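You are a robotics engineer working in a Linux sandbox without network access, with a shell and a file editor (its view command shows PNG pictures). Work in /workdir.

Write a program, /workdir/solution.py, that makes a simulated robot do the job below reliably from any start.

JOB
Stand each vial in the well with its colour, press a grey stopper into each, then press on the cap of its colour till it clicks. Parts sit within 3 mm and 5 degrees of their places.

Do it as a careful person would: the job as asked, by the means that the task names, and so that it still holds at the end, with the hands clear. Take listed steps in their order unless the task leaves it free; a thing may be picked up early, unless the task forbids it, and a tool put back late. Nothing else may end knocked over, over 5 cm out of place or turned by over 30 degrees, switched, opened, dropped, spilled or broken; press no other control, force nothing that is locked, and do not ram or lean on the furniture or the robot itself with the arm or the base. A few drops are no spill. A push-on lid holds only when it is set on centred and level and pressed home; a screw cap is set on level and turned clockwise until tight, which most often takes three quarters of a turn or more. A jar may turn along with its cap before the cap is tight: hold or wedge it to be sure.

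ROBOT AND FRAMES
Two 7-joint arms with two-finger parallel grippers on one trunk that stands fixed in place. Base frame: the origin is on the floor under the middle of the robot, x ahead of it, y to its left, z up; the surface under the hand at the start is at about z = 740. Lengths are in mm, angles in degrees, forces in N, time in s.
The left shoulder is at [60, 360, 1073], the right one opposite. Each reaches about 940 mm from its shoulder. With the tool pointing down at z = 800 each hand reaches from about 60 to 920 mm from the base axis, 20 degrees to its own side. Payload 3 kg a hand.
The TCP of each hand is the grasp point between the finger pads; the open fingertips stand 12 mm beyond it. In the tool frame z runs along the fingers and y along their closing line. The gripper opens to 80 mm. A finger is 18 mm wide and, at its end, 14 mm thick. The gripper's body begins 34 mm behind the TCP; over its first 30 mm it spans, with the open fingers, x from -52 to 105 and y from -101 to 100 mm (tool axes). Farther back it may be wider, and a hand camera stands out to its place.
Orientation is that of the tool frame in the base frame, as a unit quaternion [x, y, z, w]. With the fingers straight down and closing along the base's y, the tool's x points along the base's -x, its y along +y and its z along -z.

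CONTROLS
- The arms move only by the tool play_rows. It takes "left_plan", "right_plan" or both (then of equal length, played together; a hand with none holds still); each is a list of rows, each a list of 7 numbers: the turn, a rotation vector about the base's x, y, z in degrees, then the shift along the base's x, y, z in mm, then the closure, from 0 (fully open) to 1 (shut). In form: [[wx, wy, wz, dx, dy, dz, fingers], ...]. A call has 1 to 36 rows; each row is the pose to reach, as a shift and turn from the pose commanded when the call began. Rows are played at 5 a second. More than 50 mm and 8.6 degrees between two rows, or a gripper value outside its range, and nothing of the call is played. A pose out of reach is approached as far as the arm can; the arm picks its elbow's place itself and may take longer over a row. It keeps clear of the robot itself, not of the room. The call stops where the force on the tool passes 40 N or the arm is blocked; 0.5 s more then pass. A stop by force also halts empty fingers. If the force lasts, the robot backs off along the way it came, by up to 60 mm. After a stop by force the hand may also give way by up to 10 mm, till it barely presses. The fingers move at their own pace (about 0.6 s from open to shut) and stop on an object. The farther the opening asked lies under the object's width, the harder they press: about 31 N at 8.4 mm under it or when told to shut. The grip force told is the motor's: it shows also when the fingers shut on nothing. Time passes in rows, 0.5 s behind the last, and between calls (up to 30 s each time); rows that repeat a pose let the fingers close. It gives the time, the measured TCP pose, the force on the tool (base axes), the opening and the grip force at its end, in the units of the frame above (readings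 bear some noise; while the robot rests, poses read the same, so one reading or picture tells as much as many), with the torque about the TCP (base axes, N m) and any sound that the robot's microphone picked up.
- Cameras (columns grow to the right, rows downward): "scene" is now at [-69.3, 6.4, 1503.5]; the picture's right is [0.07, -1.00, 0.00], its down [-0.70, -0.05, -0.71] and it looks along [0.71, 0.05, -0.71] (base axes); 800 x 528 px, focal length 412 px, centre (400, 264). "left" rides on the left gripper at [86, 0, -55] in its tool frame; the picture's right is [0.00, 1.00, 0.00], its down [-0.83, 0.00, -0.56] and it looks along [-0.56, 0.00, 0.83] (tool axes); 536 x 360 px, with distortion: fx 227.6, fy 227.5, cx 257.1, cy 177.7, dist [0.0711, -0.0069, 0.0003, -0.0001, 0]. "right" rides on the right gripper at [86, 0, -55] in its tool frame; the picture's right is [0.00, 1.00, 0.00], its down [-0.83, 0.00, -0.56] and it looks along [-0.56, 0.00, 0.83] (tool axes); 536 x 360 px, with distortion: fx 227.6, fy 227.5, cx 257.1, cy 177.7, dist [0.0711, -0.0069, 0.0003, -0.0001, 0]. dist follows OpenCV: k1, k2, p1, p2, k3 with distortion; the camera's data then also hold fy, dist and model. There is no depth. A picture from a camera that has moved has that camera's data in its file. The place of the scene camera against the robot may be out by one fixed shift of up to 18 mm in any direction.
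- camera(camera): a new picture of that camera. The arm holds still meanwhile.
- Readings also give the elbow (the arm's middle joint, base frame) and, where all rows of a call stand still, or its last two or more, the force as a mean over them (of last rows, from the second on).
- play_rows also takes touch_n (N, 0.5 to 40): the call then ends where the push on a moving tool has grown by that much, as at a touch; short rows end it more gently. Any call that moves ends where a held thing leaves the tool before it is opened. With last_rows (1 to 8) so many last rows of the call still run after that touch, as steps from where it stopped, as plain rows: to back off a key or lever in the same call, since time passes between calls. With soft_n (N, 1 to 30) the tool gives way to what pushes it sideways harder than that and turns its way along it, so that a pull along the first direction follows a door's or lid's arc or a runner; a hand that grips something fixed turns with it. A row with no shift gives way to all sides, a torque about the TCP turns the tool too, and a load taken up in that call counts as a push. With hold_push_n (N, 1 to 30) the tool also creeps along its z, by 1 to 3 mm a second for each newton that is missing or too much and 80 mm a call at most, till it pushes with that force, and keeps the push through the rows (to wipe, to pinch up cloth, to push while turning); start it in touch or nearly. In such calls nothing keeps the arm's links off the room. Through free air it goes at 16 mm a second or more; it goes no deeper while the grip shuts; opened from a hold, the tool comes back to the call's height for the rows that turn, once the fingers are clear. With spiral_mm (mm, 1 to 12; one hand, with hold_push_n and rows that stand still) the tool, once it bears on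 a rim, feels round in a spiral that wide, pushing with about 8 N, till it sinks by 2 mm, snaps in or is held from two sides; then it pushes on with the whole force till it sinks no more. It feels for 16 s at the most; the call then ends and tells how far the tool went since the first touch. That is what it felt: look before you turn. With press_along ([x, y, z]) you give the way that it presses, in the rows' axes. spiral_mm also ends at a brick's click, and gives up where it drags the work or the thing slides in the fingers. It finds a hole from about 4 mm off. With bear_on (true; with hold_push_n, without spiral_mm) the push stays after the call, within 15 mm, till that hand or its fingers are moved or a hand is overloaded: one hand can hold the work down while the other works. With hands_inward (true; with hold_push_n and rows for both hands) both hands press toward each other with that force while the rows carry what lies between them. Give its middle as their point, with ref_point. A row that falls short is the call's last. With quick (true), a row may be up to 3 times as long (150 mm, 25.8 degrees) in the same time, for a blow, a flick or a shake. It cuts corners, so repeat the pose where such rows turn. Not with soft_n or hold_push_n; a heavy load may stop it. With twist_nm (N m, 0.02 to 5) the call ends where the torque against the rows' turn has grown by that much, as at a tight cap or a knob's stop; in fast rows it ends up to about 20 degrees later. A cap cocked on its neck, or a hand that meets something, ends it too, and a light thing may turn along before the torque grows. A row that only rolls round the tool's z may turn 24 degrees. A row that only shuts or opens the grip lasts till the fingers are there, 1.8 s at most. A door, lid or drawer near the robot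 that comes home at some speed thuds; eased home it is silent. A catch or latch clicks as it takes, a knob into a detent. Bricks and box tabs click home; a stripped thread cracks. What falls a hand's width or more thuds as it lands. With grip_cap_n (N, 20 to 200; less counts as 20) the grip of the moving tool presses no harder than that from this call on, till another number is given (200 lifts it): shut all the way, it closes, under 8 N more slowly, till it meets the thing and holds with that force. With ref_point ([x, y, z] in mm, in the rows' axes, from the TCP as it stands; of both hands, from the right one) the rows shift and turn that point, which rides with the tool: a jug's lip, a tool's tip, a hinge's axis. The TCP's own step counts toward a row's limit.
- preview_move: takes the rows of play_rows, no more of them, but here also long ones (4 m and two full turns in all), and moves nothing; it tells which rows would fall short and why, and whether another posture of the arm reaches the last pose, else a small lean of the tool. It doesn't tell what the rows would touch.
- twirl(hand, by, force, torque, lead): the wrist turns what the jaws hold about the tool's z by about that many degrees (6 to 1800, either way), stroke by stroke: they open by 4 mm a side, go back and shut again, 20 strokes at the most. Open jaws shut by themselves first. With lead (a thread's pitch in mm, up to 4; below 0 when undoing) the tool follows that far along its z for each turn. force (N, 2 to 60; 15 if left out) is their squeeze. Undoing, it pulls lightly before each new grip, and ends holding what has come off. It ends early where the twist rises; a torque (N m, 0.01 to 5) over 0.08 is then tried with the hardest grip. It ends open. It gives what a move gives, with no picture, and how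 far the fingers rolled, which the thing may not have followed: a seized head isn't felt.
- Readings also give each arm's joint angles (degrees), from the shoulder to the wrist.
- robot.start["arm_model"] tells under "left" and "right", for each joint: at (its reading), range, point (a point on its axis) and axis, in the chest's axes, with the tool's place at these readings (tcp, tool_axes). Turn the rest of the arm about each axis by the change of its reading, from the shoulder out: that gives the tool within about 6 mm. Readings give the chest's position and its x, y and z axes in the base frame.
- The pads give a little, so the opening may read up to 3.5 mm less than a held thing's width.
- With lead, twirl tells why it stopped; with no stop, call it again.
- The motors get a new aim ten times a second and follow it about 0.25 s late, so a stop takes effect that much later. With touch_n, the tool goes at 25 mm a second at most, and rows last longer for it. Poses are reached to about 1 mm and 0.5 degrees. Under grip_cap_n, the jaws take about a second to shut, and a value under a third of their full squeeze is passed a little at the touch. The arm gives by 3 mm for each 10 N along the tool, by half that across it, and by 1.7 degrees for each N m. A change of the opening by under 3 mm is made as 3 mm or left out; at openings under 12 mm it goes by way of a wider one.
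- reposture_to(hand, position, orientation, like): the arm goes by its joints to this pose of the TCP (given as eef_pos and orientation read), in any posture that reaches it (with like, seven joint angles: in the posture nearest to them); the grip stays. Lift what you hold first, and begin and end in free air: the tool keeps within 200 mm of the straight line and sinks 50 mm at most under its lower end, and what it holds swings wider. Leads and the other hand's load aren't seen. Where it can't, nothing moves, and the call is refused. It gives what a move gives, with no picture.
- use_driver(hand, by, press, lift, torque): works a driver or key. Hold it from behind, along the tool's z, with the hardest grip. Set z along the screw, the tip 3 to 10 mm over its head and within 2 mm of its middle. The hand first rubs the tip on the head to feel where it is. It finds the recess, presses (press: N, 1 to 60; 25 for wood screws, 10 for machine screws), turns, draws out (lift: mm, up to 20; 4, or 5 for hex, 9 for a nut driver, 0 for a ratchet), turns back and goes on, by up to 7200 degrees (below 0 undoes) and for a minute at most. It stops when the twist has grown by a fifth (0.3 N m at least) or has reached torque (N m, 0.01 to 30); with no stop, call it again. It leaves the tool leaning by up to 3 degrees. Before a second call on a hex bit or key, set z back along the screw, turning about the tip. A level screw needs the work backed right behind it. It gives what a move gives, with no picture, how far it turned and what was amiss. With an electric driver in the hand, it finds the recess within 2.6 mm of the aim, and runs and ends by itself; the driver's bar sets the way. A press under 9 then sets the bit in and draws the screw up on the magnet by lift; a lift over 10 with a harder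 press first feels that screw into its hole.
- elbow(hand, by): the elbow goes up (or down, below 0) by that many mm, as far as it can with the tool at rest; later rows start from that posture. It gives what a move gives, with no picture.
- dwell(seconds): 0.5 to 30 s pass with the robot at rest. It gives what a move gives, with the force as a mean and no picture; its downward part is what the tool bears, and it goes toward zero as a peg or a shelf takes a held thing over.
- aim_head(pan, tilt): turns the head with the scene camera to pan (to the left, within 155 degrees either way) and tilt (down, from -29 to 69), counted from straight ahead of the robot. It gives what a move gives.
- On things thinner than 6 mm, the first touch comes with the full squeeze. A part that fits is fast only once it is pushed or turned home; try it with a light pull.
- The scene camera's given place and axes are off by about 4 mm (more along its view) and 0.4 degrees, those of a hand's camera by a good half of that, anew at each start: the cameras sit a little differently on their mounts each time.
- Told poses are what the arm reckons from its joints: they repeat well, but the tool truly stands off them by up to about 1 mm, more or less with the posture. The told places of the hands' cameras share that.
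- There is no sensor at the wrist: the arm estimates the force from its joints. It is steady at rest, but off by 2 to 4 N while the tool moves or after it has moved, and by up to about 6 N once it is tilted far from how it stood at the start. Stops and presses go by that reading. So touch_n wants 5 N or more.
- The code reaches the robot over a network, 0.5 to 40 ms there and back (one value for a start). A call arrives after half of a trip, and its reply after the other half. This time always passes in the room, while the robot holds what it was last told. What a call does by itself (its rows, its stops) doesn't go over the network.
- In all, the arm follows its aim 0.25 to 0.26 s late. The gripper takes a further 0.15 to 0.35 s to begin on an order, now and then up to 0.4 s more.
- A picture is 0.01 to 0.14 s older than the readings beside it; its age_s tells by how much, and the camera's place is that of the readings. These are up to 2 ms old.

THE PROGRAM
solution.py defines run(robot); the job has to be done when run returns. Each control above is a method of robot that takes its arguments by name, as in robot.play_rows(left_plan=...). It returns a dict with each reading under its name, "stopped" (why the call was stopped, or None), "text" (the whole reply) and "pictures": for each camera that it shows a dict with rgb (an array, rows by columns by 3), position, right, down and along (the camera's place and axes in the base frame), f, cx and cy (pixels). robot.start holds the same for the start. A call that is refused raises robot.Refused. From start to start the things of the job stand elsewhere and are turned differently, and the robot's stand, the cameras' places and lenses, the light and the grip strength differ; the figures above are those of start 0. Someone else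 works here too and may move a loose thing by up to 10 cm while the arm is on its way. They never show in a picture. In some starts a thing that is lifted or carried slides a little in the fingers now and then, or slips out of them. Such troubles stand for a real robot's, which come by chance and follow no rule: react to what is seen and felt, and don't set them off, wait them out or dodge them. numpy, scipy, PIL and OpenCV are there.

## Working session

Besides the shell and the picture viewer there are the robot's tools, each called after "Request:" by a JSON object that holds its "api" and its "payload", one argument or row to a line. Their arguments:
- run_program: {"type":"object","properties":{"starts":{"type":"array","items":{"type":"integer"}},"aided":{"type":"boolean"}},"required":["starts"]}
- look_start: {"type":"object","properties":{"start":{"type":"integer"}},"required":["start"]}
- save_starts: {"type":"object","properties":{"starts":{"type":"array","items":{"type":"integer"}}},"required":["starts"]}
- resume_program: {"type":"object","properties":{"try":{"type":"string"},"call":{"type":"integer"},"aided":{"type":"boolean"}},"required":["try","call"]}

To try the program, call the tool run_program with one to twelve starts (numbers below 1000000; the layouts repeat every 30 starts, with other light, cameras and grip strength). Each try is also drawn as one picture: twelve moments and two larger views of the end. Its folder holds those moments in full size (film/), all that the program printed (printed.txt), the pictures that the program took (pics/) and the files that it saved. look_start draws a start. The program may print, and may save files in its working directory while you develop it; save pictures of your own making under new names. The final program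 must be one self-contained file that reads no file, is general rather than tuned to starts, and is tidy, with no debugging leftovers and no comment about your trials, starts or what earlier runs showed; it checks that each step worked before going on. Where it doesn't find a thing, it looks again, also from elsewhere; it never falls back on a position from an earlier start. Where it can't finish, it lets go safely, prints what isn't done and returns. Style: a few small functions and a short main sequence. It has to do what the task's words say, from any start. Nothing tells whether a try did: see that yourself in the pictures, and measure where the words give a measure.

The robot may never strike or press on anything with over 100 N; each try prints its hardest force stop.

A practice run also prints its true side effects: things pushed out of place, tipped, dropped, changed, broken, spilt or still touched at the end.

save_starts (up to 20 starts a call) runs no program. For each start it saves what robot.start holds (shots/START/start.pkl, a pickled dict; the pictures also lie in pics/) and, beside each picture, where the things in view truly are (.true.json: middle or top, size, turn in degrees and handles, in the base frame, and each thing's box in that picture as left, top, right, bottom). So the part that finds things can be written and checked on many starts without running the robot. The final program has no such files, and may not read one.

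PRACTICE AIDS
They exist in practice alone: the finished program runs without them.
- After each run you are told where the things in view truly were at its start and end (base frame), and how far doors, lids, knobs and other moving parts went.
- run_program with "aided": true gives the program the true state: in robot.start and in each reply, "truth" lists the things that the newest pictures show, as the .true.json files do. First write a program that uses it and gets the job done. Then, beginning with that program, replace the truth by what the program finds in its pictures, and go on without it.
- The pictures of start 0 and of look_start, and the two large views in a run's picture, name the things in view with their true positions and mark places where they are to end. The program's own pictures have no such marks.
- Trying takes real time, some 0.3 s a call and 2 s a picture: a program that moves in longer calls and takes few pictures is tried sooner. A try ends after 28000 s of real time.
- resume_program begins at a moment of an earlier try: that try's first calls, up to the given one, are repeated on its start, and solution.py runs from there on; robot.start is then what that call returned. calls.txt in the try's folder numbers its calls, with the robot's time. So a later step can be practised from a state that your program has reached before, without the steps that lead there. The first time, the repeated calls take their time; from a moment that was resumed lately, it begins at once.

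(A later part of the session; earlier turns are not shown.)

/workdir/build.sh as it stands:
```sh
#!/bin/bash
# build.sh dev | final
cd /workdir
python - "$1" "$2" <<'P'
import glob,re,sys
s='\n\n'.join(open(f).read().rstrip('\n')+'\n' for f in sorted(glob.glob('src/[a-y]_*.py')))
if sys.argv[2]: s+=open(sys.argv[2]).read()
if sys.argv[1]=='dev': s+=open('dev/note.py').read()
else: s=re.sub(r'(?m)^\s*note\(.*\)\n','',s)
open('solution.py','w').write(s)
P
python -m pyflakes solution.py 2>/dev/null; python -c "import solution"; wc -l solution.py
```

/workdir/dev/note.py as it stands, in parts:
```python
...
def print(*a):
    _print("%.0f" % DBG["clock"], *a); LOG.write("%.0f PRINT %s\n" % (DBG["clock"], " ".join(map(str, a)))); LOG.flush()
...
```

View /tmp/ev018.png

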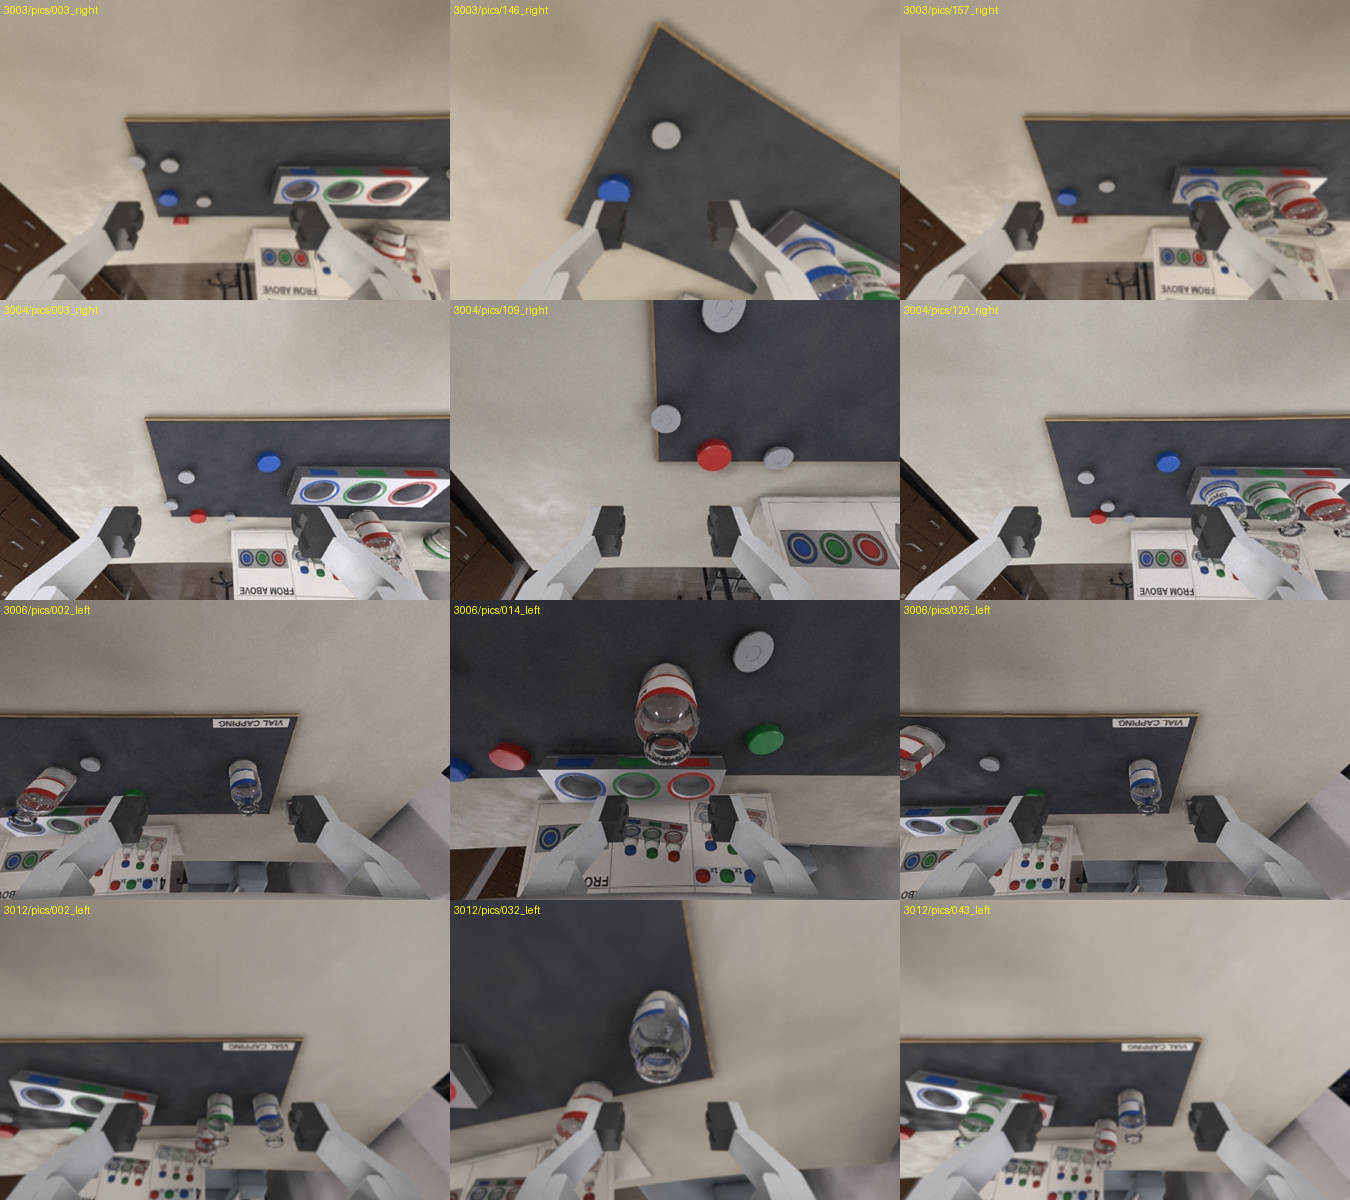

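Request:
{"api": "run_program", "payload": {
  "starts": [4200,4201,4202,4208,4210,4211,4213,4216,4218,4220,4225,4229]
}}

```text
start 4200: the program ran to its end; ended at 381 s after 180 calls; force stops 0; side effects: none; picture: runs/019_start4200/film.png
truly, at the start (base frame, mm): capping block middle [651.0, -14.0, 763.0], turned -95.0 degrees; red label vial middle [754.0, 268.0, 796.0], turned -166.0 degrees; green label vial middle [602.0, 261.0, 796.0], turned -60.0 degrees; blue label vial middle [744.0, 453.0, 796.0], turned 167.0 degrees; vial stopper middle [737.0, -255.0, 755.0], turned -2.0 degrees; vial stopper middle [598.0, -176.0, 755.0], turned 7.0 degrees; vial stopper middle [599.0, -235.0, 755.0], turned -38.0 degrees; red vial cap middle [606.0, -306.0, 754.0], turned -159.0 degrees; green vial cap middle [747.0, 77.0, 756.0], turned 124.0 degrees; blue vial cap middle [681.0, -183.0, 756.0], turned 87.0 degrees; vial kit board middle [624.0, 81.0, 744.0], turned -92.0 degrees; vial leaflet middle [902.0, 87.0, 873.0], turned -89.0 degrees
truly, at the end (base frame, mm): capping block middle [652.0, -14.0, 763.0], turned -95.0 degrees; red label vial middle [659.0, 63.0, 802.0], turned -166.0 degrees; green label vial middle [652.0, -13.0, 802.0], turned -59.0 degrees; blue label vial middle [645.0, -91.0, 802.0], turned 166.0 degrees; vial stopper middle [659.0, 63.0, 847.0], turned -3.0 degrees; red vial cap middle [659.0, 63.0, 849.0], turned -160.0 degrees; green vial cap middle [652.0, -13.0, 849.0], turned 95.0 degrees; blue vial cap middle [645.0, -91.0, 849.0], turned 86.0 degrees

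start 4201: the program ran to its end; ended at 387 s after 198 calls; force stops 0; side effects: none; picture: runs/019_start4201/film.png
truly, at the start (base frame, mm): capping block middle [752.0, -120.0, 763.0], turned 91.0 degrees; red label vial middle [745.0, 83.0, 796.0], turned -115.0 degrees; green label vial middle [645.0, 157.0, 796.0], turned 59.0 degrees; blue label vial middle [785.0, 265.0, 796.0], turned -20.0 degrees; vial stopper middle [622.0, 30.0, 755.0], turned -25.0 degrees; vial stopper middle [617.0, -367.0, 755.0], turned 144.0 degrees; vial stopper middle [793.0, -302.0, 755.0], turned 54.0 degrees; red vial cap middle [800.0, -362.0, 756.0], turned -158.0 degrees; green vial cap middle [824.0, 100.0, 754.0], turned 30.0 degrees; blue vial cap middle [702.0, -381.0, 756.0], turned 7.0 degrees; vial kit board middle [671.0, -44.0, 744.0], turned -92.0 degrees
truly, at the end (base frame, mm): capping block middle [753.0, -120.0, 763.0], turned 91.0 degrees; red label vial middle [754.0, -199.0, 802.0], turned -115.0 degrees; green label vial middle [752.0, -121.0, 802.0], turned 60.0 degrees; blue label vial middle [751.0, -43.0, 802.0], turned -52.0 degrees; vial stopper middle [752.0, -121.0, 847.0], turned 52.0 degrees; red vial cap middle [754.0, -199.0, 849.0], turned -158.0 degrees; green vial cap middle [752.0, -121.0, 849.0], turned 17.0 degrees; blue vial cap middle [751.0, -43.0, 849.0], turned 22.0 degrees
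Looking again: the green vial slipped out of the fingers.
Looking again: the green cap slipped out of the fingers.

start 4202: the program ran to its end; ended at 401 s after 201 calls; force stops 0; side effects: none; picture: runs/019_start4202/film.png
truly, at the start (base frame, mm): capping block middle [719.0, 98.0, 763.0], turned -91.0 degrees; red label vial middle [815.0, 83.0, 796.0], turned 177.0 degrees; green label vial middle [681.0, 277.0, 796.0], turned -122.0 degrees; blue label vial middle [741.0, 382.0, 796.0], turned -109.0 degrees; vial stopper middle [700.0, -153.0, 755.0], turned 67.0 degrees; vial stopper middle [842.0, -175.0, 755.0], turned -59.0 degrees; vial stopper middle [675.0, -289.0, 751.0], turned -132.0 degrees; red vial cap middle [674.0, -216.0, 756.0], turned 38.0 degrees; green vial cap middle [811.0, -30.0, 756.0], turned -134.0 degrees; blue vial cap middle [697.0, -65.0, 756.0], turned -136.0 degrees; vial kit board middle [719.0, 98.0, 744.0], turned -91.0 degrees
truly, at the end (base frame, mm): capping block middle [719.0, 98.0, 763.0], turned -91.0 degrees; red label vial middle [721.0, 176.0, 802.0], turned 118.0 degrees; green label vial middle [719.0, 98.0, 802.0], turned -122.0 degrees; blue label vial middle [718.0, 21.0, 802.0], turned -112.0 degrees; vial stopper middle [719.0, 98.0, 847.0], turned -58.0 degrees; red vial cap middle [721.0, 176.0, 849.0], turned -36.0 degrees; green vial cap middle [719.0, 98.0, 849.0], turned -88.0 degrees; blue vial cap middle [718.0, 21.0, 850.0], turned -136.0 degrees
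Looking again: the grey stopper slipped out of the fingers.

start 4208: the program ran to its end; ended at 374 s after 202 calls; force stops 0; side effects: none; picture: runs/019_start4208/film.png
truly, at the start (base frame, mm): capping block middle [657.0, 38.0, 763.0], turned 46.0 degrees; red label vial middle [811.0, 230.0, 787.0], turned -140.0 degrees; green label vial middle [582.0, 226.0, 796.0], turned 15.0 degrees; blue label vial middle [626.0, 327.0, 796.0], turned 39.0 degrees; vial stopper middle [597.0, -170.0, 755.0], turned 34.0 degrees; vial stopper middle [627.0, -356.0, 755.0], turned -8.0 degrees; vial stopper middle [593.0, -255.0, 755.0], turned 40.0 degrees; red vial cap middle [769.0, -279.0, 756.0], turned 18.0 degrees; green vial cap middle [742.0, -182.0, 756.0], turned 137.0 degrees; blue vial cap middle [704.0, -259.0, 756.0], turned -168.0 degrees; vial kit board middle [625.0, 17.0, 744.0], turned -89.0 degrees
truly, at the end (base frame, mm): capping block middle [657.0, 38.0, 763.0], turned 46.0 degrees; red label vial middle [603.0, -19.0, 802.0], turned -123.0 degrees; green label vial middle [658.0, 39.0, 802.0], turned 16.0 degrees; blue label vial middle [712.0, 94.0, 802.0], turned 28.0 degrees; vial stopper middle [712.0, 94.0, 847.0], turned 34.0 degrees; vial stopper middle [603.0, -19.0, 847.0], turned -9.0 degrees; vial stopper middle [658.0, 39.0, 847.0], turned 40.0 degrees; red vial cap middle [603.0, -19.0, 849.0], turned 18.0 degrees; green vial cap middle [658.0, 39.0, 849.0], turned 136.0 degrees; blue vial cap middle [712.0, 94.0, 849.0], turned -167.0 degrees
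Looking again: the fingers did not close on the blue vial.

start 4210: the program ran to its end; ended at 372 s after 190 calls; force stops 0; side effects: none; picture: runs/019_start4210/film.png
truly, at the start (base frame, mm): capping block middle [676.0, 43.0, 763.0], turned 179.0 degrees; red label vial middle [685.0, 183.0, 796.0], turned 130.0 degrees; green label vial middle [627.0, 347.0, 796.0], turned 57.0 degrees; blue label vial middle [748.0, 294.0, 796.0], turned 85.0 degrees; vial stopper middle [573.0, -295.0, 755.0], turned -77.0 degrees; vial stopper middle [649.0, -278.0, 755.0], turned -132.0 degrees; vial stopper middle [630.0, -338.0, 755.0], turned 138.0 degrees; red vial cap middle [774.0, -342.0, 754.0], turned -165.0 degrees; green vial cap middle [777.0, -67.0, 756.0], turned 111.0 degrees; blue vial cap middle [593.0, -125.0, 756.0], turned 31.0 degrees; vial kit board middle [634.0, -32.0, 744.0], turned -91.0 degrees; vial leaflet middle [938.0, -36.0, 873.0], turned -92.0 degrees
truly, at the end (base frame, mm): capping block middle [676.0, 43.0, 763.0], turned 179.0 degrees; red label vial middle [754.0, 42.0, 802.0], turned 130.0 degrees; green label vial middle [677.0, 43.0, 802.0], turned 57.0 degrees; blue label vial middle [598.0, 44.0, 802.0], turned 85.0 degrees; vial stopper middle [677.0, 43.0, 847.0], turned 92.0 degrees; red vial cap middle [754.0, 42.0, 849.0], turned -133.0 degrees; green vial cap middle [677.0, 43.0, 849.0], turned -96.0 degrees; blue vial cap middle [598.0, 44.0, 849.0], turned 30.0 degrees

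start 4211: the program ran to its end; ended at 424 s after 210 calls; force stops 0; side effects: none; picture: runs/019_start4211/film.png
truly, at the start (base frame, mm): capping block middle [619.0, 34.0, 763.0], turned -96.0 degrees; red label vial middle [739.0, 155.0, 796.0], turned -60.0 degrees; green label vial middle [638.0, 371.0, 796.0], turned -87.0 degrees; blue label vial middle [744.0, 368.0, 796.0], turned 134.0 degrees; vial stopper middle [581.0, -192.0, 755.0], turned 23.0 degrees; vial stopper middle [658.0, -342.0, 755.0], turned -27.0 degrees; vial stopper middle [572.0, -336.0, 755.0], turned 101.0 degrees; red vial cap middle [738.0, -213.0, 755.0], turned 55.0 degrees; green vial cap middle [745.0, -22.0, 756.0], turned 121.0 degrees; blue vial cap middle [611.0, -271.0, 756.0], turned 156.0 degrees; vial kit board middle [619.0, 34.0, 744.0], turned -96.0 degrees
truly, at the end (base frame, mm): capping block middle [620.0, 34.0, 763.0], turned -96.0 degrees; red label vial middle [628.0, 112.0, 802.0], turned -60.0 degrees; green label vial middle [620.0, 35.0, 802.0], turned -87.0 degrees; blue label vial middle [613.0, -43.0, 802.0], turned 133.0 degrees; vial stopper middle [628.0, 112.0, 847.0], turned 87.0 degrees; red vial cap middle [627.0, 113.0, 850.0], turned -166.0 degrees; green vial cap middle [620.0, 35.0, 849.0], turned 122.0 degrees; blue vial cap middle [613.0, -43.0, 849.0], turned 153.0 degrees
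Looking again: the blue cap did not click.
Looking again: the blue cap did not click.

start 4213: the program ran to its end; ended at 364 s after 198 calls; force stops 0; side effects: none; picture: runs/019_start4213/film.png
truly, at the start (base frame, mm): capping block middle [650.0, -115.0, 763.0], turned 158.0 degrees; red label vial middle [820.0, 47.0, 784.0], turned 156.0 degrees; green label vial middle [607.0, 243.0, 796.0], turned -139.0 degrees; blue label vial middle [735.0, 234.0, 796.0], turned -92.0 degrees; vial stopper middle [570.0, -255.0, 755.0], turned -90.0 degrees; vial stopper middle [600.0, -346.0, 755.0], turned -95.0 degrees; vial stopper middle [722.0, -353.0, 755.0], turned 80.0 degrees; red vial cap middle [743.0, -437.0, 756.0], turned 104.0 degrees; green vial cap middle [644.0, 71.0, 756.0], turned 61.0 degrees; blue vial cap middle [578.0, -428.0, 756.0], turned 106.0 degrees; vial kit board middle [625.0, -75.0, 744.0], turned -90.0 degrees
truly, at the end (base frame, mm): capping block middle [650.0, -115.0, 763.0], turned 158.0 degrees; red label vial middle [723.0, -145.0, 802.0], turned 125.0 degrees; green label vial middle [651.0, -115.0, 802.0], turned -138.0 degrees; blue label vial middle [579.0, -85.0, 802.0], turned -92.0 degrees; vial stopper middle [579.0, -85.0, 847.0], turned -90.0 degrees; vial stopper middle [723.0, -145.0, 847.0], turned 77.0 degrees; red vial cap middle [723.0, -145.0, 849.0], turned 103.0 degrees; green vial cap middle [651.0, -115.0, 849.0], turned 60.0 degrees; blue vial cap middle [579.0, -85.0, 849.0], turned 106.0 degrees
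Looking again: the fingers did not close on the red cap.

start 4216: the program ran to its end; ended at 555 s after 272 calls; force stops 0; side effects: none; picture: runs/019_start4216/film.png
truly, at the start (base frame, mm): capping block middle [748.0, -52.0, 763.0], turned 89.0 degrees; red label vial middle [845.0, -81.0, 796.0], turned -85.0 degrees; green label vial middle [701.0, 253.0, 796.0], turned 25.0 degrees; blue label vial middle [855.0, 246.0, 796.0], turned 144.0 degrees; vial stopper middle [681.0, -363.0, 755.0], turned -112.0 degrees; vial stopper middle [869.0, -332.0, 752.0], turned -98.0 degrees; vial stopper middle [740.0, -346.0, 755.0], turned 107.0 degrees; red vial cap middle [764.0, -412.0, 756.0], turned -12.0 degrees; green vial cap middle [729.0, -209.0, 756.0], turned -87.0 degrees; blue vial cap middle [853.0, -268.0, 756.0], turned -73.0 degrees; vial kit board middle [739.0, -35.0, 744.0], turned -93.0 degrees
truly, at the end (base frame, mm): capping block middle [748.0, -52.0, 763.0], turned 89.0 degrees; red label vial middle [746.0, -130.0, 802.0], turned -11.0 degrees; green label vial middle [747.0, -52.0, 802.0], turned 69.0 degrees; blue label vial middle [750.0, 26.0, 802.0], turned 144.0 degrees; vial stopper middle [747.0, -52.0, 847.0], turned -114.0 degrees; vial stopper middle [750.0, 26.0, 847.0], turned -134.0 degrees; vial stopper middle [746.0, -130.0, 847.0], turned 109.0 degrees; red vial cap middle [746.0, -130.0, 849.0], turned -11.0 degrees; green vial cap middle [747.0, -52.0, 849.0], turned -87.0 degrees; blue vial cap middle [750.0, 26.0, 849.0], turned -73.0 degrees
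Looking again: the fingers did not close on the grey stopper.
Looking again: no loose stopper is in sight and within reach.
Looking again: no loose stopper is in sight and within reach.
Looking again: the grey stopper slipped out of the fingers.

start 4218: the program ran to its end; ended at 400 s after 207 calls; force stops 0; side effects: none; picture: runs/019_start4218/film.png
truly, at the start (base frame, mm): capping block middle [665.0, 55.0, 763.0], turned -4.0 degrees; red label vial middle [630.0, 186.0, 796.0], turned 22.0 degrees; green label vial middle [601.0, 337.0, 796.0], turned 86.0 degrees; blue label vial middle [723.0, 337.0, 796.0], turned -145.0 degrees; vial stopper middle [663.0, -227.0, 755.0], turned 45.0 degrees; vial stopper middle [597.0, -29.0, 755.0], turned -111.0 degrees; vial stopper middle [728.0, -234.0, 755.0], turned 139.0 degrees; red vial cap middle [582.0, -359.0, 755.0], turned 131.0 degrees; green vial cap middle [733.0, -53.0, 756.0], turned 87.0 degrees; blue vial cap middle [728.0, -353.0, 756.0], turned -156.0 degrees; vial kit board middle [640.0, 25.0, 744.0], turned -90.0 degrees
truly, at the end (base frame, mm): capping block middle [666.0, 55.0, 763.0], turned -4.0 degrees; red label vial middle [587.0, 60.0, 802.0], turned 22.0 degrees; green label vial middle [665.0, 54.0, 802.0], turned 91.0 degrees; blue label vial middle [744.0, 50.0, 802.0], turned -150.0 degrees; vial stopper middle [665.0, 54.0, 847.0], turned 47.0 degrees; vial stopper middle [744.0, 50.0, 847.0], turned -127.0 degrees; red vial cap middle [587.0, 60.0, 849.0], turned 134.0 degrees; green vial cap middle [665.0, 54.0, 849.0], turned 89.0 degrees; blue vial cap middle [744.0, 50.0, 849.0], turned 114.0 degrees
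Looking again: the blue vial slipped out of the fingers.
Looking again: the green vial slipped out of the fingers.

start 4220: the program ran to its end; ended at 336 s after 171 calls; force stops 0; side effects: none; picture: runs/019_start4220/film.png
truly, at the start (base frame, mm): capping block middle [639.0, -77.0, 763.0], turned -29.0 degrees; red label vial middle [626.0, 153.0, 796.0], turned 160.0 degrees; green label vial middle [685.0, 394.0, 765.0], turned 171.0 degrees; blue label vial middle [728.0, 236.0, 796.0], turned -157.0 degrees; vial stopper middle [745.0, -292.0, 755.0], turned 42.0 degrees; vial stopper middle [565.0, -336.0, 755.0], turned 129.0 degrees; vial stopper middle [761.0, -385.0, 755.0], turned 168.0 degrees; red vial cap middle [644.0, -414.0, 756.0], turned 41.0 degrees; green vial cap middle [744.0, -222.0, 756.0], turned 21.0 degrees; blue vial cap middle [570.0, -395.0, 756.0], turned 3.0 degrees; vial kit board middle [611.0, -59.0, 744.0], turned -88.0 degrees
truly, at the end (base frame, mm): capping block middle [639.0, -77.0, 763.0], turned -29.0 degrees; red label vial middle [571.0, -39.0, 802.0], turned 159.0 degrees; green label vial middle [640.0, -77.0, 802.0], turned 153.0 degrees; blue label vial middle [708.0, -115.0, 802.0], turned -127.0 degrees; vial stopper middle [640.0, -77.0, 847.0], turned 41.0 degrees; vial stopper middle [708.0, -115.0, 847.0], turned 169.0 degrees; red vial cap middle [571.0, -39.0, 849.0], turned 57.0 degrees; green vial cap middle [640.0, -77.0, 849.0], turned 21.0 degrees; blue vial cap middle [708.0, -115.0, 849.0], turned 3.0 degrees

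start 4225: the program ran to its end; ended at 448 s after 230 calls; force stops 0; side effects: none; picture: runs/019_start4225/film.png
truly, at the start (base frame, mm): capping block middle [613.0, 78.0, 763.0], turned 0.0 degrees; red label vial middle [748.0, -17.0, 796.0], turned -99.0 degrees; green label vial middle [636.0, 264.0, 796.0], turned -84.0 degrees; blue label vial middle [574.0, 350.0, 796.0], turned 163.0 degrees; vial stopper middle [684.0, -247.0, 755.0], turned 149.0 degrees; vial stopper middle [582.0, -394.0, 752.0], turned 70.0 degrees; vial stopper middle [614.0, -319.0, 755.0], turned -78.0 degrees; red vial cap middle [760.0, -300.0, 754.0], turned 41.0 degrees; green vial cap middle [630.0, -138.0, 756.0], turned -67.0 degrees; blue vial cap middle [679.0, -394.0, 756.0], turned 45.0 degrees; vial kit board middle [616.0, -9.0, 744.0], turned -91.0 degrees; vial leaflet middle [933.0, -17.0, 873.0], turned -87.0 degrees
truly, at the end (base frame, mm): capping block middle [613.0, 78.0, 763.0], turned 0.0 degrees; red label vial middle [535.0, 78.0, 802.0], turned -99.0 degrees; green label vial middle [613.0, 78.0, 802.0], turned -88.0 degrees; blue label vial middle [691.0, 79.0, 802.0], turned 164.0 degrees; vial stopper middle [691.0, 79.0, 847.0], turned 159.0 degrees; red vial cap middle [535.0, 78.0, 849.0], turned 41.0 degrees; green vial cap middle [613.0, 78.0, 849.0], turned -68.0 degrees; blue vial cap middle [691.0, 79.0, 849.0], turned 27.0 degrees
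Looking again: the fingers did not close on the blue cap.
Looking again: the blue cap slipped out of the fingers.

start 4229: the program ran to its end; ended at 331 s after 167 calls; force stops 0; side effects: none; picture: runs/019_start4229/film.png
truly, at the start (base frame, mm): capping block middle [664.0, -29.0, 763.0], turned -92.0 degrees; red label vial middle [773.0, 59.0, 796.0], turned -3.0 degrees; green label vial middle [745.0, 241.0, 796.0], turned -75.0 degrees; blue label vial middle [720.0, 420.0, 764.0], turned -6.0 degrees; vial stopper middle [637.0, -194.0, 755.0], turned 166.0 degrees; vial stopper middle [743.0, -408.0, 755.0], turned 127.0 degrees; vial stopper middle [622.0, -341.0, 755.0], turned 178.0 degrees; red vial cap middle [781.0, -263.0, 756.0], turned 91.0 degrees; green vial cap middle [755.0, -10.0, 756.0], turned -24.0 degrees; blue vial cap middle [761.0, -330.0, 756.0], turned 125.0 degrees; vial kit board middle [664.0, -29.0, 744.0], turned -92.0 degrees; vial leaflet middle [969.0, -146.0, 873.0], turned -85.0 degrees
truly, at the end (base frame, mm): capping block middle [665.0, -29.0, 763.0], turned -92.0 degrees; red label vial middle [667.0, 50.0, 802.0], turned -4.0 degrees; green label vial middle [665.0, -29.0, 802.0], turned -75.0 degrees; blue label vial middle [662.0, -107.0, 802.0], turned -139.0 degrees; vial stopper middle [665.0, -29.0, 847.0], turned 164.0 degrees; red vial cap middle [667.0, 50.0, 849.0], turned 91.0 degrees; green vial cap middle [665.0, -29.0, 849.0], turned -40.0 degrees; blue vial cap middle [662.0, -107.0, 849.0], turned 125.0 degrees
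```

```bash
cd /workdir && tail -62 runs/019_start4211/calls.txt | tr '\n' ';'; echo; ls runs/019_start4211/pics/*.png | tail -24 | xargs -n1 basename | tr '\n' ' '; echo; cat runs/019_start4211/printed.txt; cat dev/note.py; cat src/f_job.py | sed -n '/def press/,/def finish/p'
```

```text
149 290.2 s camera;150 297.2 s play_rows;151 300.3 s play_rows;152 300.3 s camera;153 302.1 s play_rows;154 303.4 s play_rows;155 307.9 s play_rows;156 309.1 s play_rows;157 314.4 s play_rows;158 317.1 s play_rows;159 319.4 s play_rows;160 320.1 s play_rows;161 320.1 s camera;162 320.2 s camera;163 322.7 s play_rows;164 322.7 s camera;165 322.7 s camera;166 325.2 s play_rows;167 325.2 s camera;168 325.2 s camera;169 332.3 s play_rows;170 334.6 s play_rows;171 334.6 s camera;172 336.4 s play_rows;173 337.7 s play_rows;174 342.2 s play_rows;175 343.3 s play_rows;176 349.8 s play_rows;177 356.2 s play_rows;178 360.5 s play_rows;179 360.5 s camera;180 361.4 s play_rows;181 361.5 s camera;182 364.4 s play_rows;183 369.9 s play_rows;184 371.2 s play_rows;185 372.3 s play_rows;186 376.7 s play_rows;187 377.6 s play_rows;188 378.8 s elbow;189 380.7 s play_rows;190 382.4 s play_rows;191 383.8 s play_rows;192 385.3 s play_rows;193 387.0 s play_rows;194 387.0 s camera;195 388.4 s play_rows;196 393.9 s play_rows;197 395.7 s play_rows;198 396.8 s play_rows;199 400.6 s play_rows;200 400.6 s camera;201 402.8 s play_rows;202 405.9 s play_rows;203 407.0 s play_rows;204 407.8 s play_rows;205 409.1 s play_rows;206 409.8 s play_rows;207 415.4 s play_rows;208 416.1 s play_rows;209 421.8 s play_rows;210 423.5 s play_rows;
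110_right.png 117_right.png 129_right.png 136_right.png 148_right.png 155_right.png 172_left.png 173_right.png 175_left.png 176_right.png 178_left.png 179_right.png 183_left.png 193_left.png 194_right.png 196_left.png 197_right.png 199_left.png 200_right.png 204_left.png 213_right.png 215_right.png 229_right.png 236_right.png 
Looking again: the blue cap did not click.
Looking again: the blue cap did not click.


# ---- debugging
import pickle, time, traceback
np.set_printoptions(suppress=True, precision=1, linewidth=200)
DBG = {"clock": 0, "truth": [], "n": 0, "log": [], "calls": 0}
class _Log:
    f = None
    def write(self, s):
        self.f = self.f or open("notes.txt", "w"); self.f.write(s)
    def flush(self): self.f.flush()
LOG = _Log()
_print = print
def print(*a):
    _print("%.0f" % DBG["clock"], *a); LOG.write("%.0f PRINT %s\n" % (DBG["clock"], " ".join(map(str, a)))); LOG.flush()
def _t(part):
    nm = {"vial": part.colour + " label vial", "cap": part.colour + " vial cap", "stopper": "vial stopper"}[part.kind]
    c = [t for t in DBG["truth"] if t["name"] == nm]
    if not c: return ""
    t = min(c, key=lambda t: np.linalg.norm(part.pose.p - t["centre"]))
    return "err %s t%d" % (part.pose.p - t["centre"], t["tilt"])
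def _p(part): return "%s %s t%.0f>%.0f %s" % (part, part.pose.p, part.tilt, heading(part.pose.R[:, 2]), _t(part))
def _tool(t): return "%s l%.0f y%.0f" % (t.p, angle(t.R[:, 2], -Z), swing_of(t.R)[1])
def note(what, *a):
    s = None
    if what == "found": s = "%s %.2f" % (_p(a[0]), a[1])
    if what == "play":
        h, poses, opt, r = a; DBG["clock"] = r["clock"]
        s = "%s n%d %s w%.1f off%s F%s j%s %s %s %s" % (h.side[0], len(poses), _tool(h.pose), h.width, h.pose.p - poses[-1].p, np.array(r[h.side + "_ft_force"]), np.array(r[h.side + "_joint angles"]).round().astype(int), opt or "", r.get("heard") or "", (r["stopped"] or "")[:60] + (" TEXT " + repr([l for l in r["text"].split("\n") if not l.startswith(("left_", "right_", "chest", "head", "clock", "truth"))])[:900] if not opt and np.linalg.norm(h.pose.p - poses[-1].p) > 5 else ""))
    if what == "look":
        h, r = a; DBG["truth"] = r.get("truth", []); DBG["n"] += 1
        DBG["log"].append(dict(side=h.side, pose=tuple(h.pose), mount=tuple(h.mount), width=h.width, pic=r["pictures"][h.side], truth=DBG["truth"], held=h.held and (h.held.kind, h.held.colour, tuple(h.held.pose))))
        s = "#%d" % (DBG["n"] - 1)
    if what == "held":
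        h, part, found, pose = a
        d = lambda p: "%s a%.1f" % ((p.p - part.pose.p) @ h.pose.R, np.degrees(np.arcsin(np.cross(part.pose.R[:, 2], p.R[:, 2]) @ h.pose.R[:, 1])))
        s = "%s %s %s %s" % (part, " | ".join("%s %.2f" % (d(p), v) for v, p in found), ["", "SLID", "SWUNG"][[p is pose for _, p in found].index(True)], _t(part.at(pose)))
    if what == "close": s = "%s moved %s %.2f views %d" % (_p(a[1]), a[1].pose.p - a[0].pose.p, a[2], a[3])
    if what == "plan":
        p = a[1]; s = "%s %s w%.0f pitch %.0f cost %.1f grasp %s goal %s t%.0f" % (a[0], p.hold.side, p.hold.width, np.degrees(np.arctan2(-p.hold.pose.R[0, 2], -p.hold.pose.R[2, 2])), p.cost, _tool(p.grasp), p.goal.pose.p, p.goal.tilt)
    if what == "block": s = "%s moved %s" % (a[1].p, a[1].p - a[0].p)
    if what == "vial": s = "off %s %.2f %s" % (a[1].pose.p - a[0].pose.p, a[2], _t(a[1]))
    if what == "insert": s = "%s left %.1f lateral %s" % (a[1], a[3], (a[0].carried().pose.p - a[1].pose.p)[:2])
    LOG.write("%.0f %s %s\n" % (DBG["clock"], what, s if s else a)); LOG.flush()
_run = run
def run(robot):
    try: _run(robot)
    except Exception: traceback.print_exc(file=__import__("sys").stdout); print("CRASH")
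    print("END")
    pickle.dump(DBG["log"], open("log.pkl", "wb"))
    def press(self, hand, seat):
        """Presses on the seated part with the shut fingertips, till it clicks."""
        hand.grip(0)
        tip = TIP * [np.clip(-15 * hand.pose.R[2, 0], -1, 1), 1, 1]
        tool = Pose(seat.pose.p + Z * DRUMS[seat.kind][-1][2] - hand.pose.R @ tip, hand.pose.R)
        for force, depth in ((26, 16), (34, 21)):
            hand.follow(between(hand.pose, moved(tool, Z * 6), 10))
            hand.push(moved(tool, -Z * depth), force)
            if "snap" in hand.sounds:
                return
        raise Trouble(f"the {seat} did not click")

    def finish(self, hand, seat, colour):
```

View /workdir/runs/019_start4211/film.png

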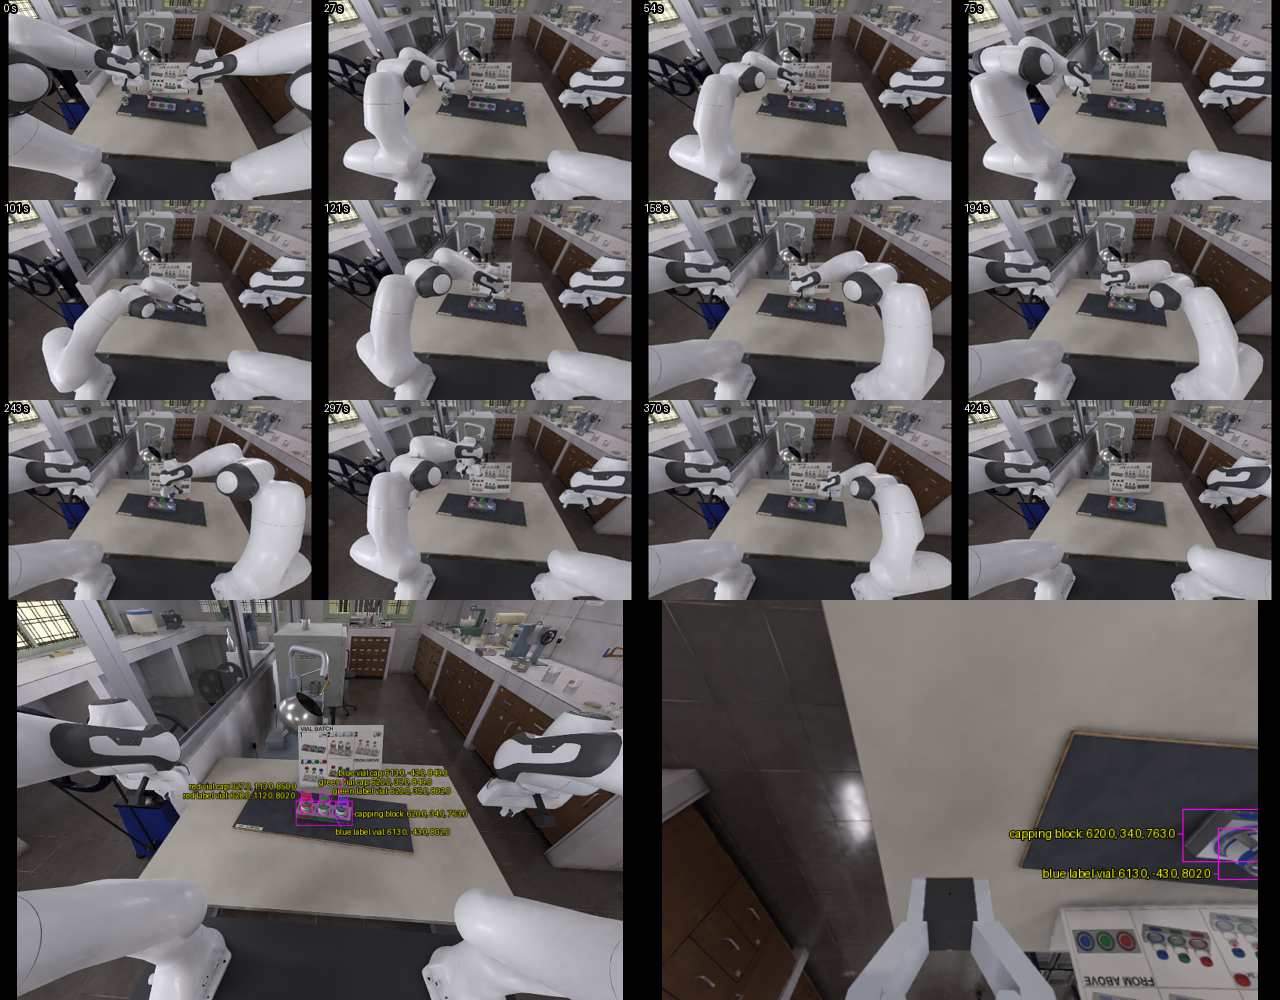

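```bash
cd /workdir && ./build.sh dev
```

```text
1366 solution.py
```

Request:
{"api": "run_program", "payload": {
  "starts": [4211,4216],
  "aided": true
}}

```text
start 4211: the program ran to its end; ended at 329 s after 174 calls; force stops 0; side effects: none; picture: runs/020_start4211/film.png
truly, at the start (base frame, mm): capping block middle [619.0, 34.0, 763.0], turned -96.0 degrees; red label vial middle [739.0, 155.0, 796.0], turned -60.0 degrees; green label vial middle [638.0, 371.0, 796.0], turned -87.0 degrees; blue label vial middle [744.0, 368.0, 796.0], turned 134.0 degrees; vial stopper middle [581.0, -192.0, 755.0], turned 23.0 degrees; vial stopper middle [658.0, -342.0, 755.0], turned -27.0 degrees; vial stopper middle [572.0, -336.0, 755.0], turned 101.0 degrees; red vial cap middle [738.0, -213.0, 755.0], turned 55.0 degrees; green vial cap middle [745.0, -22.0, 756.0], turned 121.0 degrees; blue vial cap middle [611.0, -271.0, 756.0], turned 156.0 degrees; vial kit board middle [619.0, 34.0, 744.0], turned -96.0 degrees
truly, at the end (base frame, mm): capping block middle [619.0, 34.0, 763.0], turned -96.0 degrees; red label vial middle [628.0, 112.0, 802.0], turned -59.0 degrees; green label vial middle [619.0, 34.0, 802.0], turned -88.0 degrees; blue label vial middle [612.0, -43.0, 802.0], turned 119.0 degrees; vial stopper middle [612.0, -43.0, 847.0], turned 20.0 degrees; vial stopper middle [619.0, 34.0, 847.0], turned -26.0 degrees; vial stopper middle [628.0, 112.0, 847.0], turned 86.0 degrees; red vial cap middle [628.0, 112.0, 849.0], turned -164.0 degrees; green vial cap middle [619.0, 34.0, 849.0], turned 121.0 degrees; blue vial cap middle [612.0, -43.0, 850.0], turned 157.0 degrees
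329 END

start 4216: the program ran to its end; ended at 322 s after 168 calls; force stops 0; side effects: none; picture: runs/020_start4216/film.png
truly, at the start (base frame, mm): capping block middle [748.0, -52.0, 763.0], turned 89.0 degrees; red label vial middle [845.0, -81.0, 796.0], turned -85.0 degrees; green label vial middle [701.0, 253.0, 796.0], turned 25.0 degrees; blue label vial middle [855.0, 246.0, 796.0], turned 144.0 degrees; vial stopper middle [681.0, -363.0, 755.0], turned -112.0 degrees; vial stopper middle [869.0, -332.0, 752.0], turned -98.0 degrees; vial stopper middle [740.0, -346.0, 755.0], turned 107.0 degrees; red vial cap middle [764.0, -412.0, 756.0], turned -12.0 degrees; green vial cap middle [729.0, -209.0, 756.0], turned -87.0 degrees; blue vial cap middle [853.0, -268.0, 756.0], turned -73.0 degrees; vial kit board middle [739.0, -35.0, 744.0], turned -93.0 degrees
truly, at the end (base frame, mm): capping block middle [748.0, -52.0, 763.0], turned 89.0 degrees; red label vial middle [746.0, -130.0, 802.0], turned -10.0 degrees; green label vial middle [748.0, -53.0, 802.0], turned 70.0 degrees; blue label vial middle [750.0, 25.0, 802.0], turned 144.0 degrees; vial stopper middle [748.0, -53.0, 847.0], turned -112.0 degrees; vial stopper middle [746.0, -130.0, 847.0], turned 107.0 degrees; red vial cap middle [746.0, -130.0, 849.0], turned -12.0 degrees; green vial cap middle [748.0, -52.0, 850.0], turned -87.0 degrees; blue vial cap middle [750.0, 25.0, 850.0], turned -73.0 degrees
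322 END
```

```bash
cd /workdir && sed -n 105,150p runs/019_start4211/calls.txt | tr '\n' ';'; echo; ls runs/019_start4211/pics/*.png | xargs -n1 basename | tr '\n' ' '; python3 - <<'EOF'
from PIL import Image, ImageDraw
import glob
ids=['129_right','136_right','148_right','155_right','173_right','179_right','183_left','194_right','204_left']
S=Image.new('RGB',(3*536,3*360))
for k,i in enumerate(ids):
    im=Image.open(f'runs/019_start4211/pics/{i}.png').convert('RGB')
    ImageDraw.Draw(im).text((4,4),i,fill='yellow')
    S.paste(im,(k%3*536,k//3*360))
S.save('/tmp/a.png')
EOF
```

```text
105 198.9 s camera;106 200.3 s play_rows;107 205.8 s play_rows;108 207.3 s play_rows;109 208.4 s play_rows;110 210.8 s play_rows;111 210.8 s camera;112 213.1 s play_rows;113 216.2 s play_rows;114 217.7 s play_rows;115 218.4 s play_rows;116 219.9 s play_rows;117 220.7 s play_rows;118 226.3 s play_rows;119 227.0 s play_rows;120 230.0 s play_rows;121 230.1 s camera;122 231.3 s play_rows;123 236.8 s play_rows;124 238.6 s play_rows;125 239.8 s play_rows;126 242.7 s play_rows;127 242.7 s camera;128 245.0 s play_rows;129 247.0 s play_rows;130 264.2 s play_rows;131 266.3 s play_rows;132 267.0 s play_rows;133 267.7 s play_rows;134 269.5 s play_rows;135 270.4 s play_rows;136 274.5 s play_rows;137 275.6 s play_rows;138 280.4 s play_rows;139 282.9 s play_rows;140 285.2 s play_rows;141 285.9 s play_rows;142 285.9 s camera;143 285.9 s camera;144 288.4 s play_rows;145 288.4 s camera;146 288.5 s camera;147 290.2 s play_rows;148 290.2 s camera;149 290.2 s camera;150 297.2 s play_rows;
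000_left.png 000_right.png 000_scene.png 002_left.png 003_right.png 005_left.png 006_right.png 009_left.png 010_right.png 014_left.png 022_left.png 029_left.png 032_left.png 039_left.png 046_left.png 049_left.png 056_left.png 064_left.png 067_left.png 074_left.png 089_right.png 096_right.png 108_right.png 110_right.png 117_right.png 129_right.png 136_right.png 148_right.png 155_right.png 172_left.png 173_right.png 175_left.png 176_right.png 178_left.png 179_right.png 183_left.png 193_left.png 194_right.png 196_left.png 197_right.png 199_left.png 200_right.png 204_left.png 213_right.png 215_right.png 229_right.png 236_right.png 
```

View /tmp/a.png

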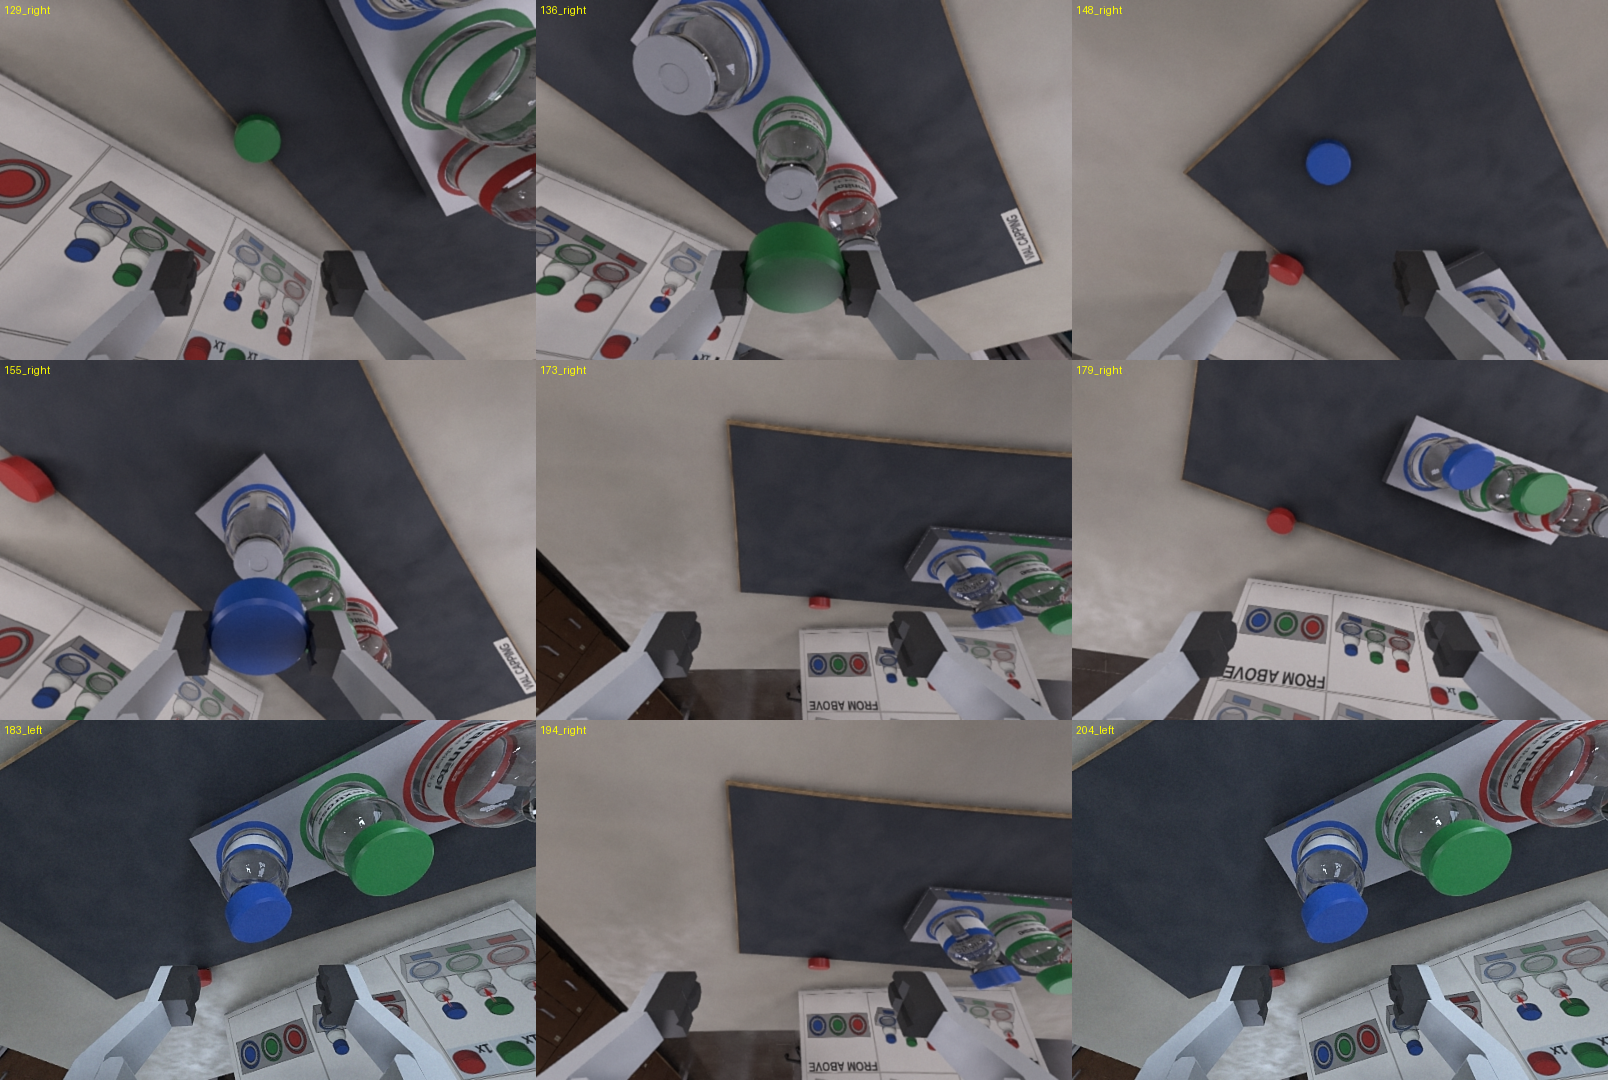

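```bash
cd /workdir && cat > dev/peek.py <<'EOF'
import numpy as np
from scipy.spatial.transform import Rotation
np.set_printoptions(suppress=True, precision=2, linewidth=200)
def run(robot):
    s = robot.start
    print({k: s[k] for k in s if k.startswith("right_") or k in ("stopped", "heard")})
    print([l for l in s.get("text", "").split("\n") if not l.startswith(("left_", "right_", "chest", "head", "clock", "truth"))])
    r = robot.camera(camera="right")
    R = Rotation.from_quat(r["right_orientation"]).as_matrix(); p = np.array(r["right_eef_pos"])
    print("tool z", R[:, 2], "x", R[:, 0])
    for t in r["truth"]:
        if "blue" in t["name"] or "stopper" in t["name"]:
            print({k: v for k, v in t.items() if k not in ("box", "size")}, (np.array(t["centre"]) - p) @ R)
EOF
cp dev/peek.py solution.py
```

```text
(no output)
```

Request:
{"api": "resume_program", "payload": {
  "try": "019_start4211",
  "call": 126,
  "aided": true
}}

```text
start 4211: the program crashed; ended at 243 s after 1 calls; force stops 0; side effects: wv cap blue is still touched; picture: runs/021_start4211/film.png
truly, at the start (base frame, mm): capping block middle [619.0, 34.0, 763.0], turned -96.0 degrees; red label vial middle [739.0, 155.0, 796.0], turned -60.0 degrees; green label vial middle [638.0, 371.0, 796.0], turned -87.0 degrees; blue label vial middle [744.0, 368.0, 796.0], turned 134.0 degrees; vial stopper middle [581.0, -192.0, 755.0], turned 23.0 degrees; vial stopper middle [658.0, -342.0, 755.0], turned -27.0 degrees; vial stopper middle [572.0, -336.0, 755.0], turned 101.0 degrees; red vial cap middle [738.0, -213.0, 755.0], turned 55.0 degrees; green vial cap middle [745.0, -22.0, 756.0], turned 121.0 degrees; blue vial cap middle [611.0, -271.0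, 756.0], turned 156.0 degrees; vial kit board middle [619.0, 34.0, 744.0], turned -96.0 degrees
truly, at the end (base frame, mm): capping block middle [619.0, 34.0, 763.0], turned -96.0 degrees; red label vial middle [628.0, 112.0, 802.0], turned -60.0 degrees; green label vial middle [620.0, 35.0, 802.0], turned -87.0 degrees; blue label vial middle [611.0, -44.0, 802.0], turned 134.0 degrees; vial stopper middle [611.0, -44.0, 847.0], turned 22.0 degrees; vial stopper middle [628.0, 112.0, 847.0], turned 87.0 degrees; red vial cap middle [738.0, -213.0, 755.0], turned 55.0 degrees; green vial cap middle [620.0, 35.0, 849.0], turned 122.0 degrees; blue vial cap middle [612.0, -44.0, 904.0], turned 156.0 degrees; vial kit board middle [619.0, 34.0, 744.0], turned -96.0 degrees; vial leaflet middle [927.0, -31.0, 873.0], turned -85.0 degrees
{'stopped': None, 'right_eef_pos': [611.9, -43.1, 913.3], 'right_orientation': [-0.38, 0.921, -0.033, -0.081], 'right_ft_force': [0.0, 0.5, 1.2], 'right_wrist_torque': [-0.1, -0.14, -0.1], 'right_gripper_width': 38.1, 'right_gripper_force': 43.0, 'right_joint angles': [20.9, 31.0, 11.1, 97.5, -9.1, 62.1, -8.9], 'right_elbow': [270.9, -261.9, 1301.9]}
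["right joints allow a turn about the tool's z of: [140.0, -220.0]"]
Traceback (most recent call last):
  File "solution.py", line 9, in run
    R = Rotation.from_quat(r["right_orientation"]).as_matrix(); p = np.array(r["right_eef_pos"])
                           ~^^^^^^^^^^^^^^^^^^^^^
KeyError: 'right_orientation'
```

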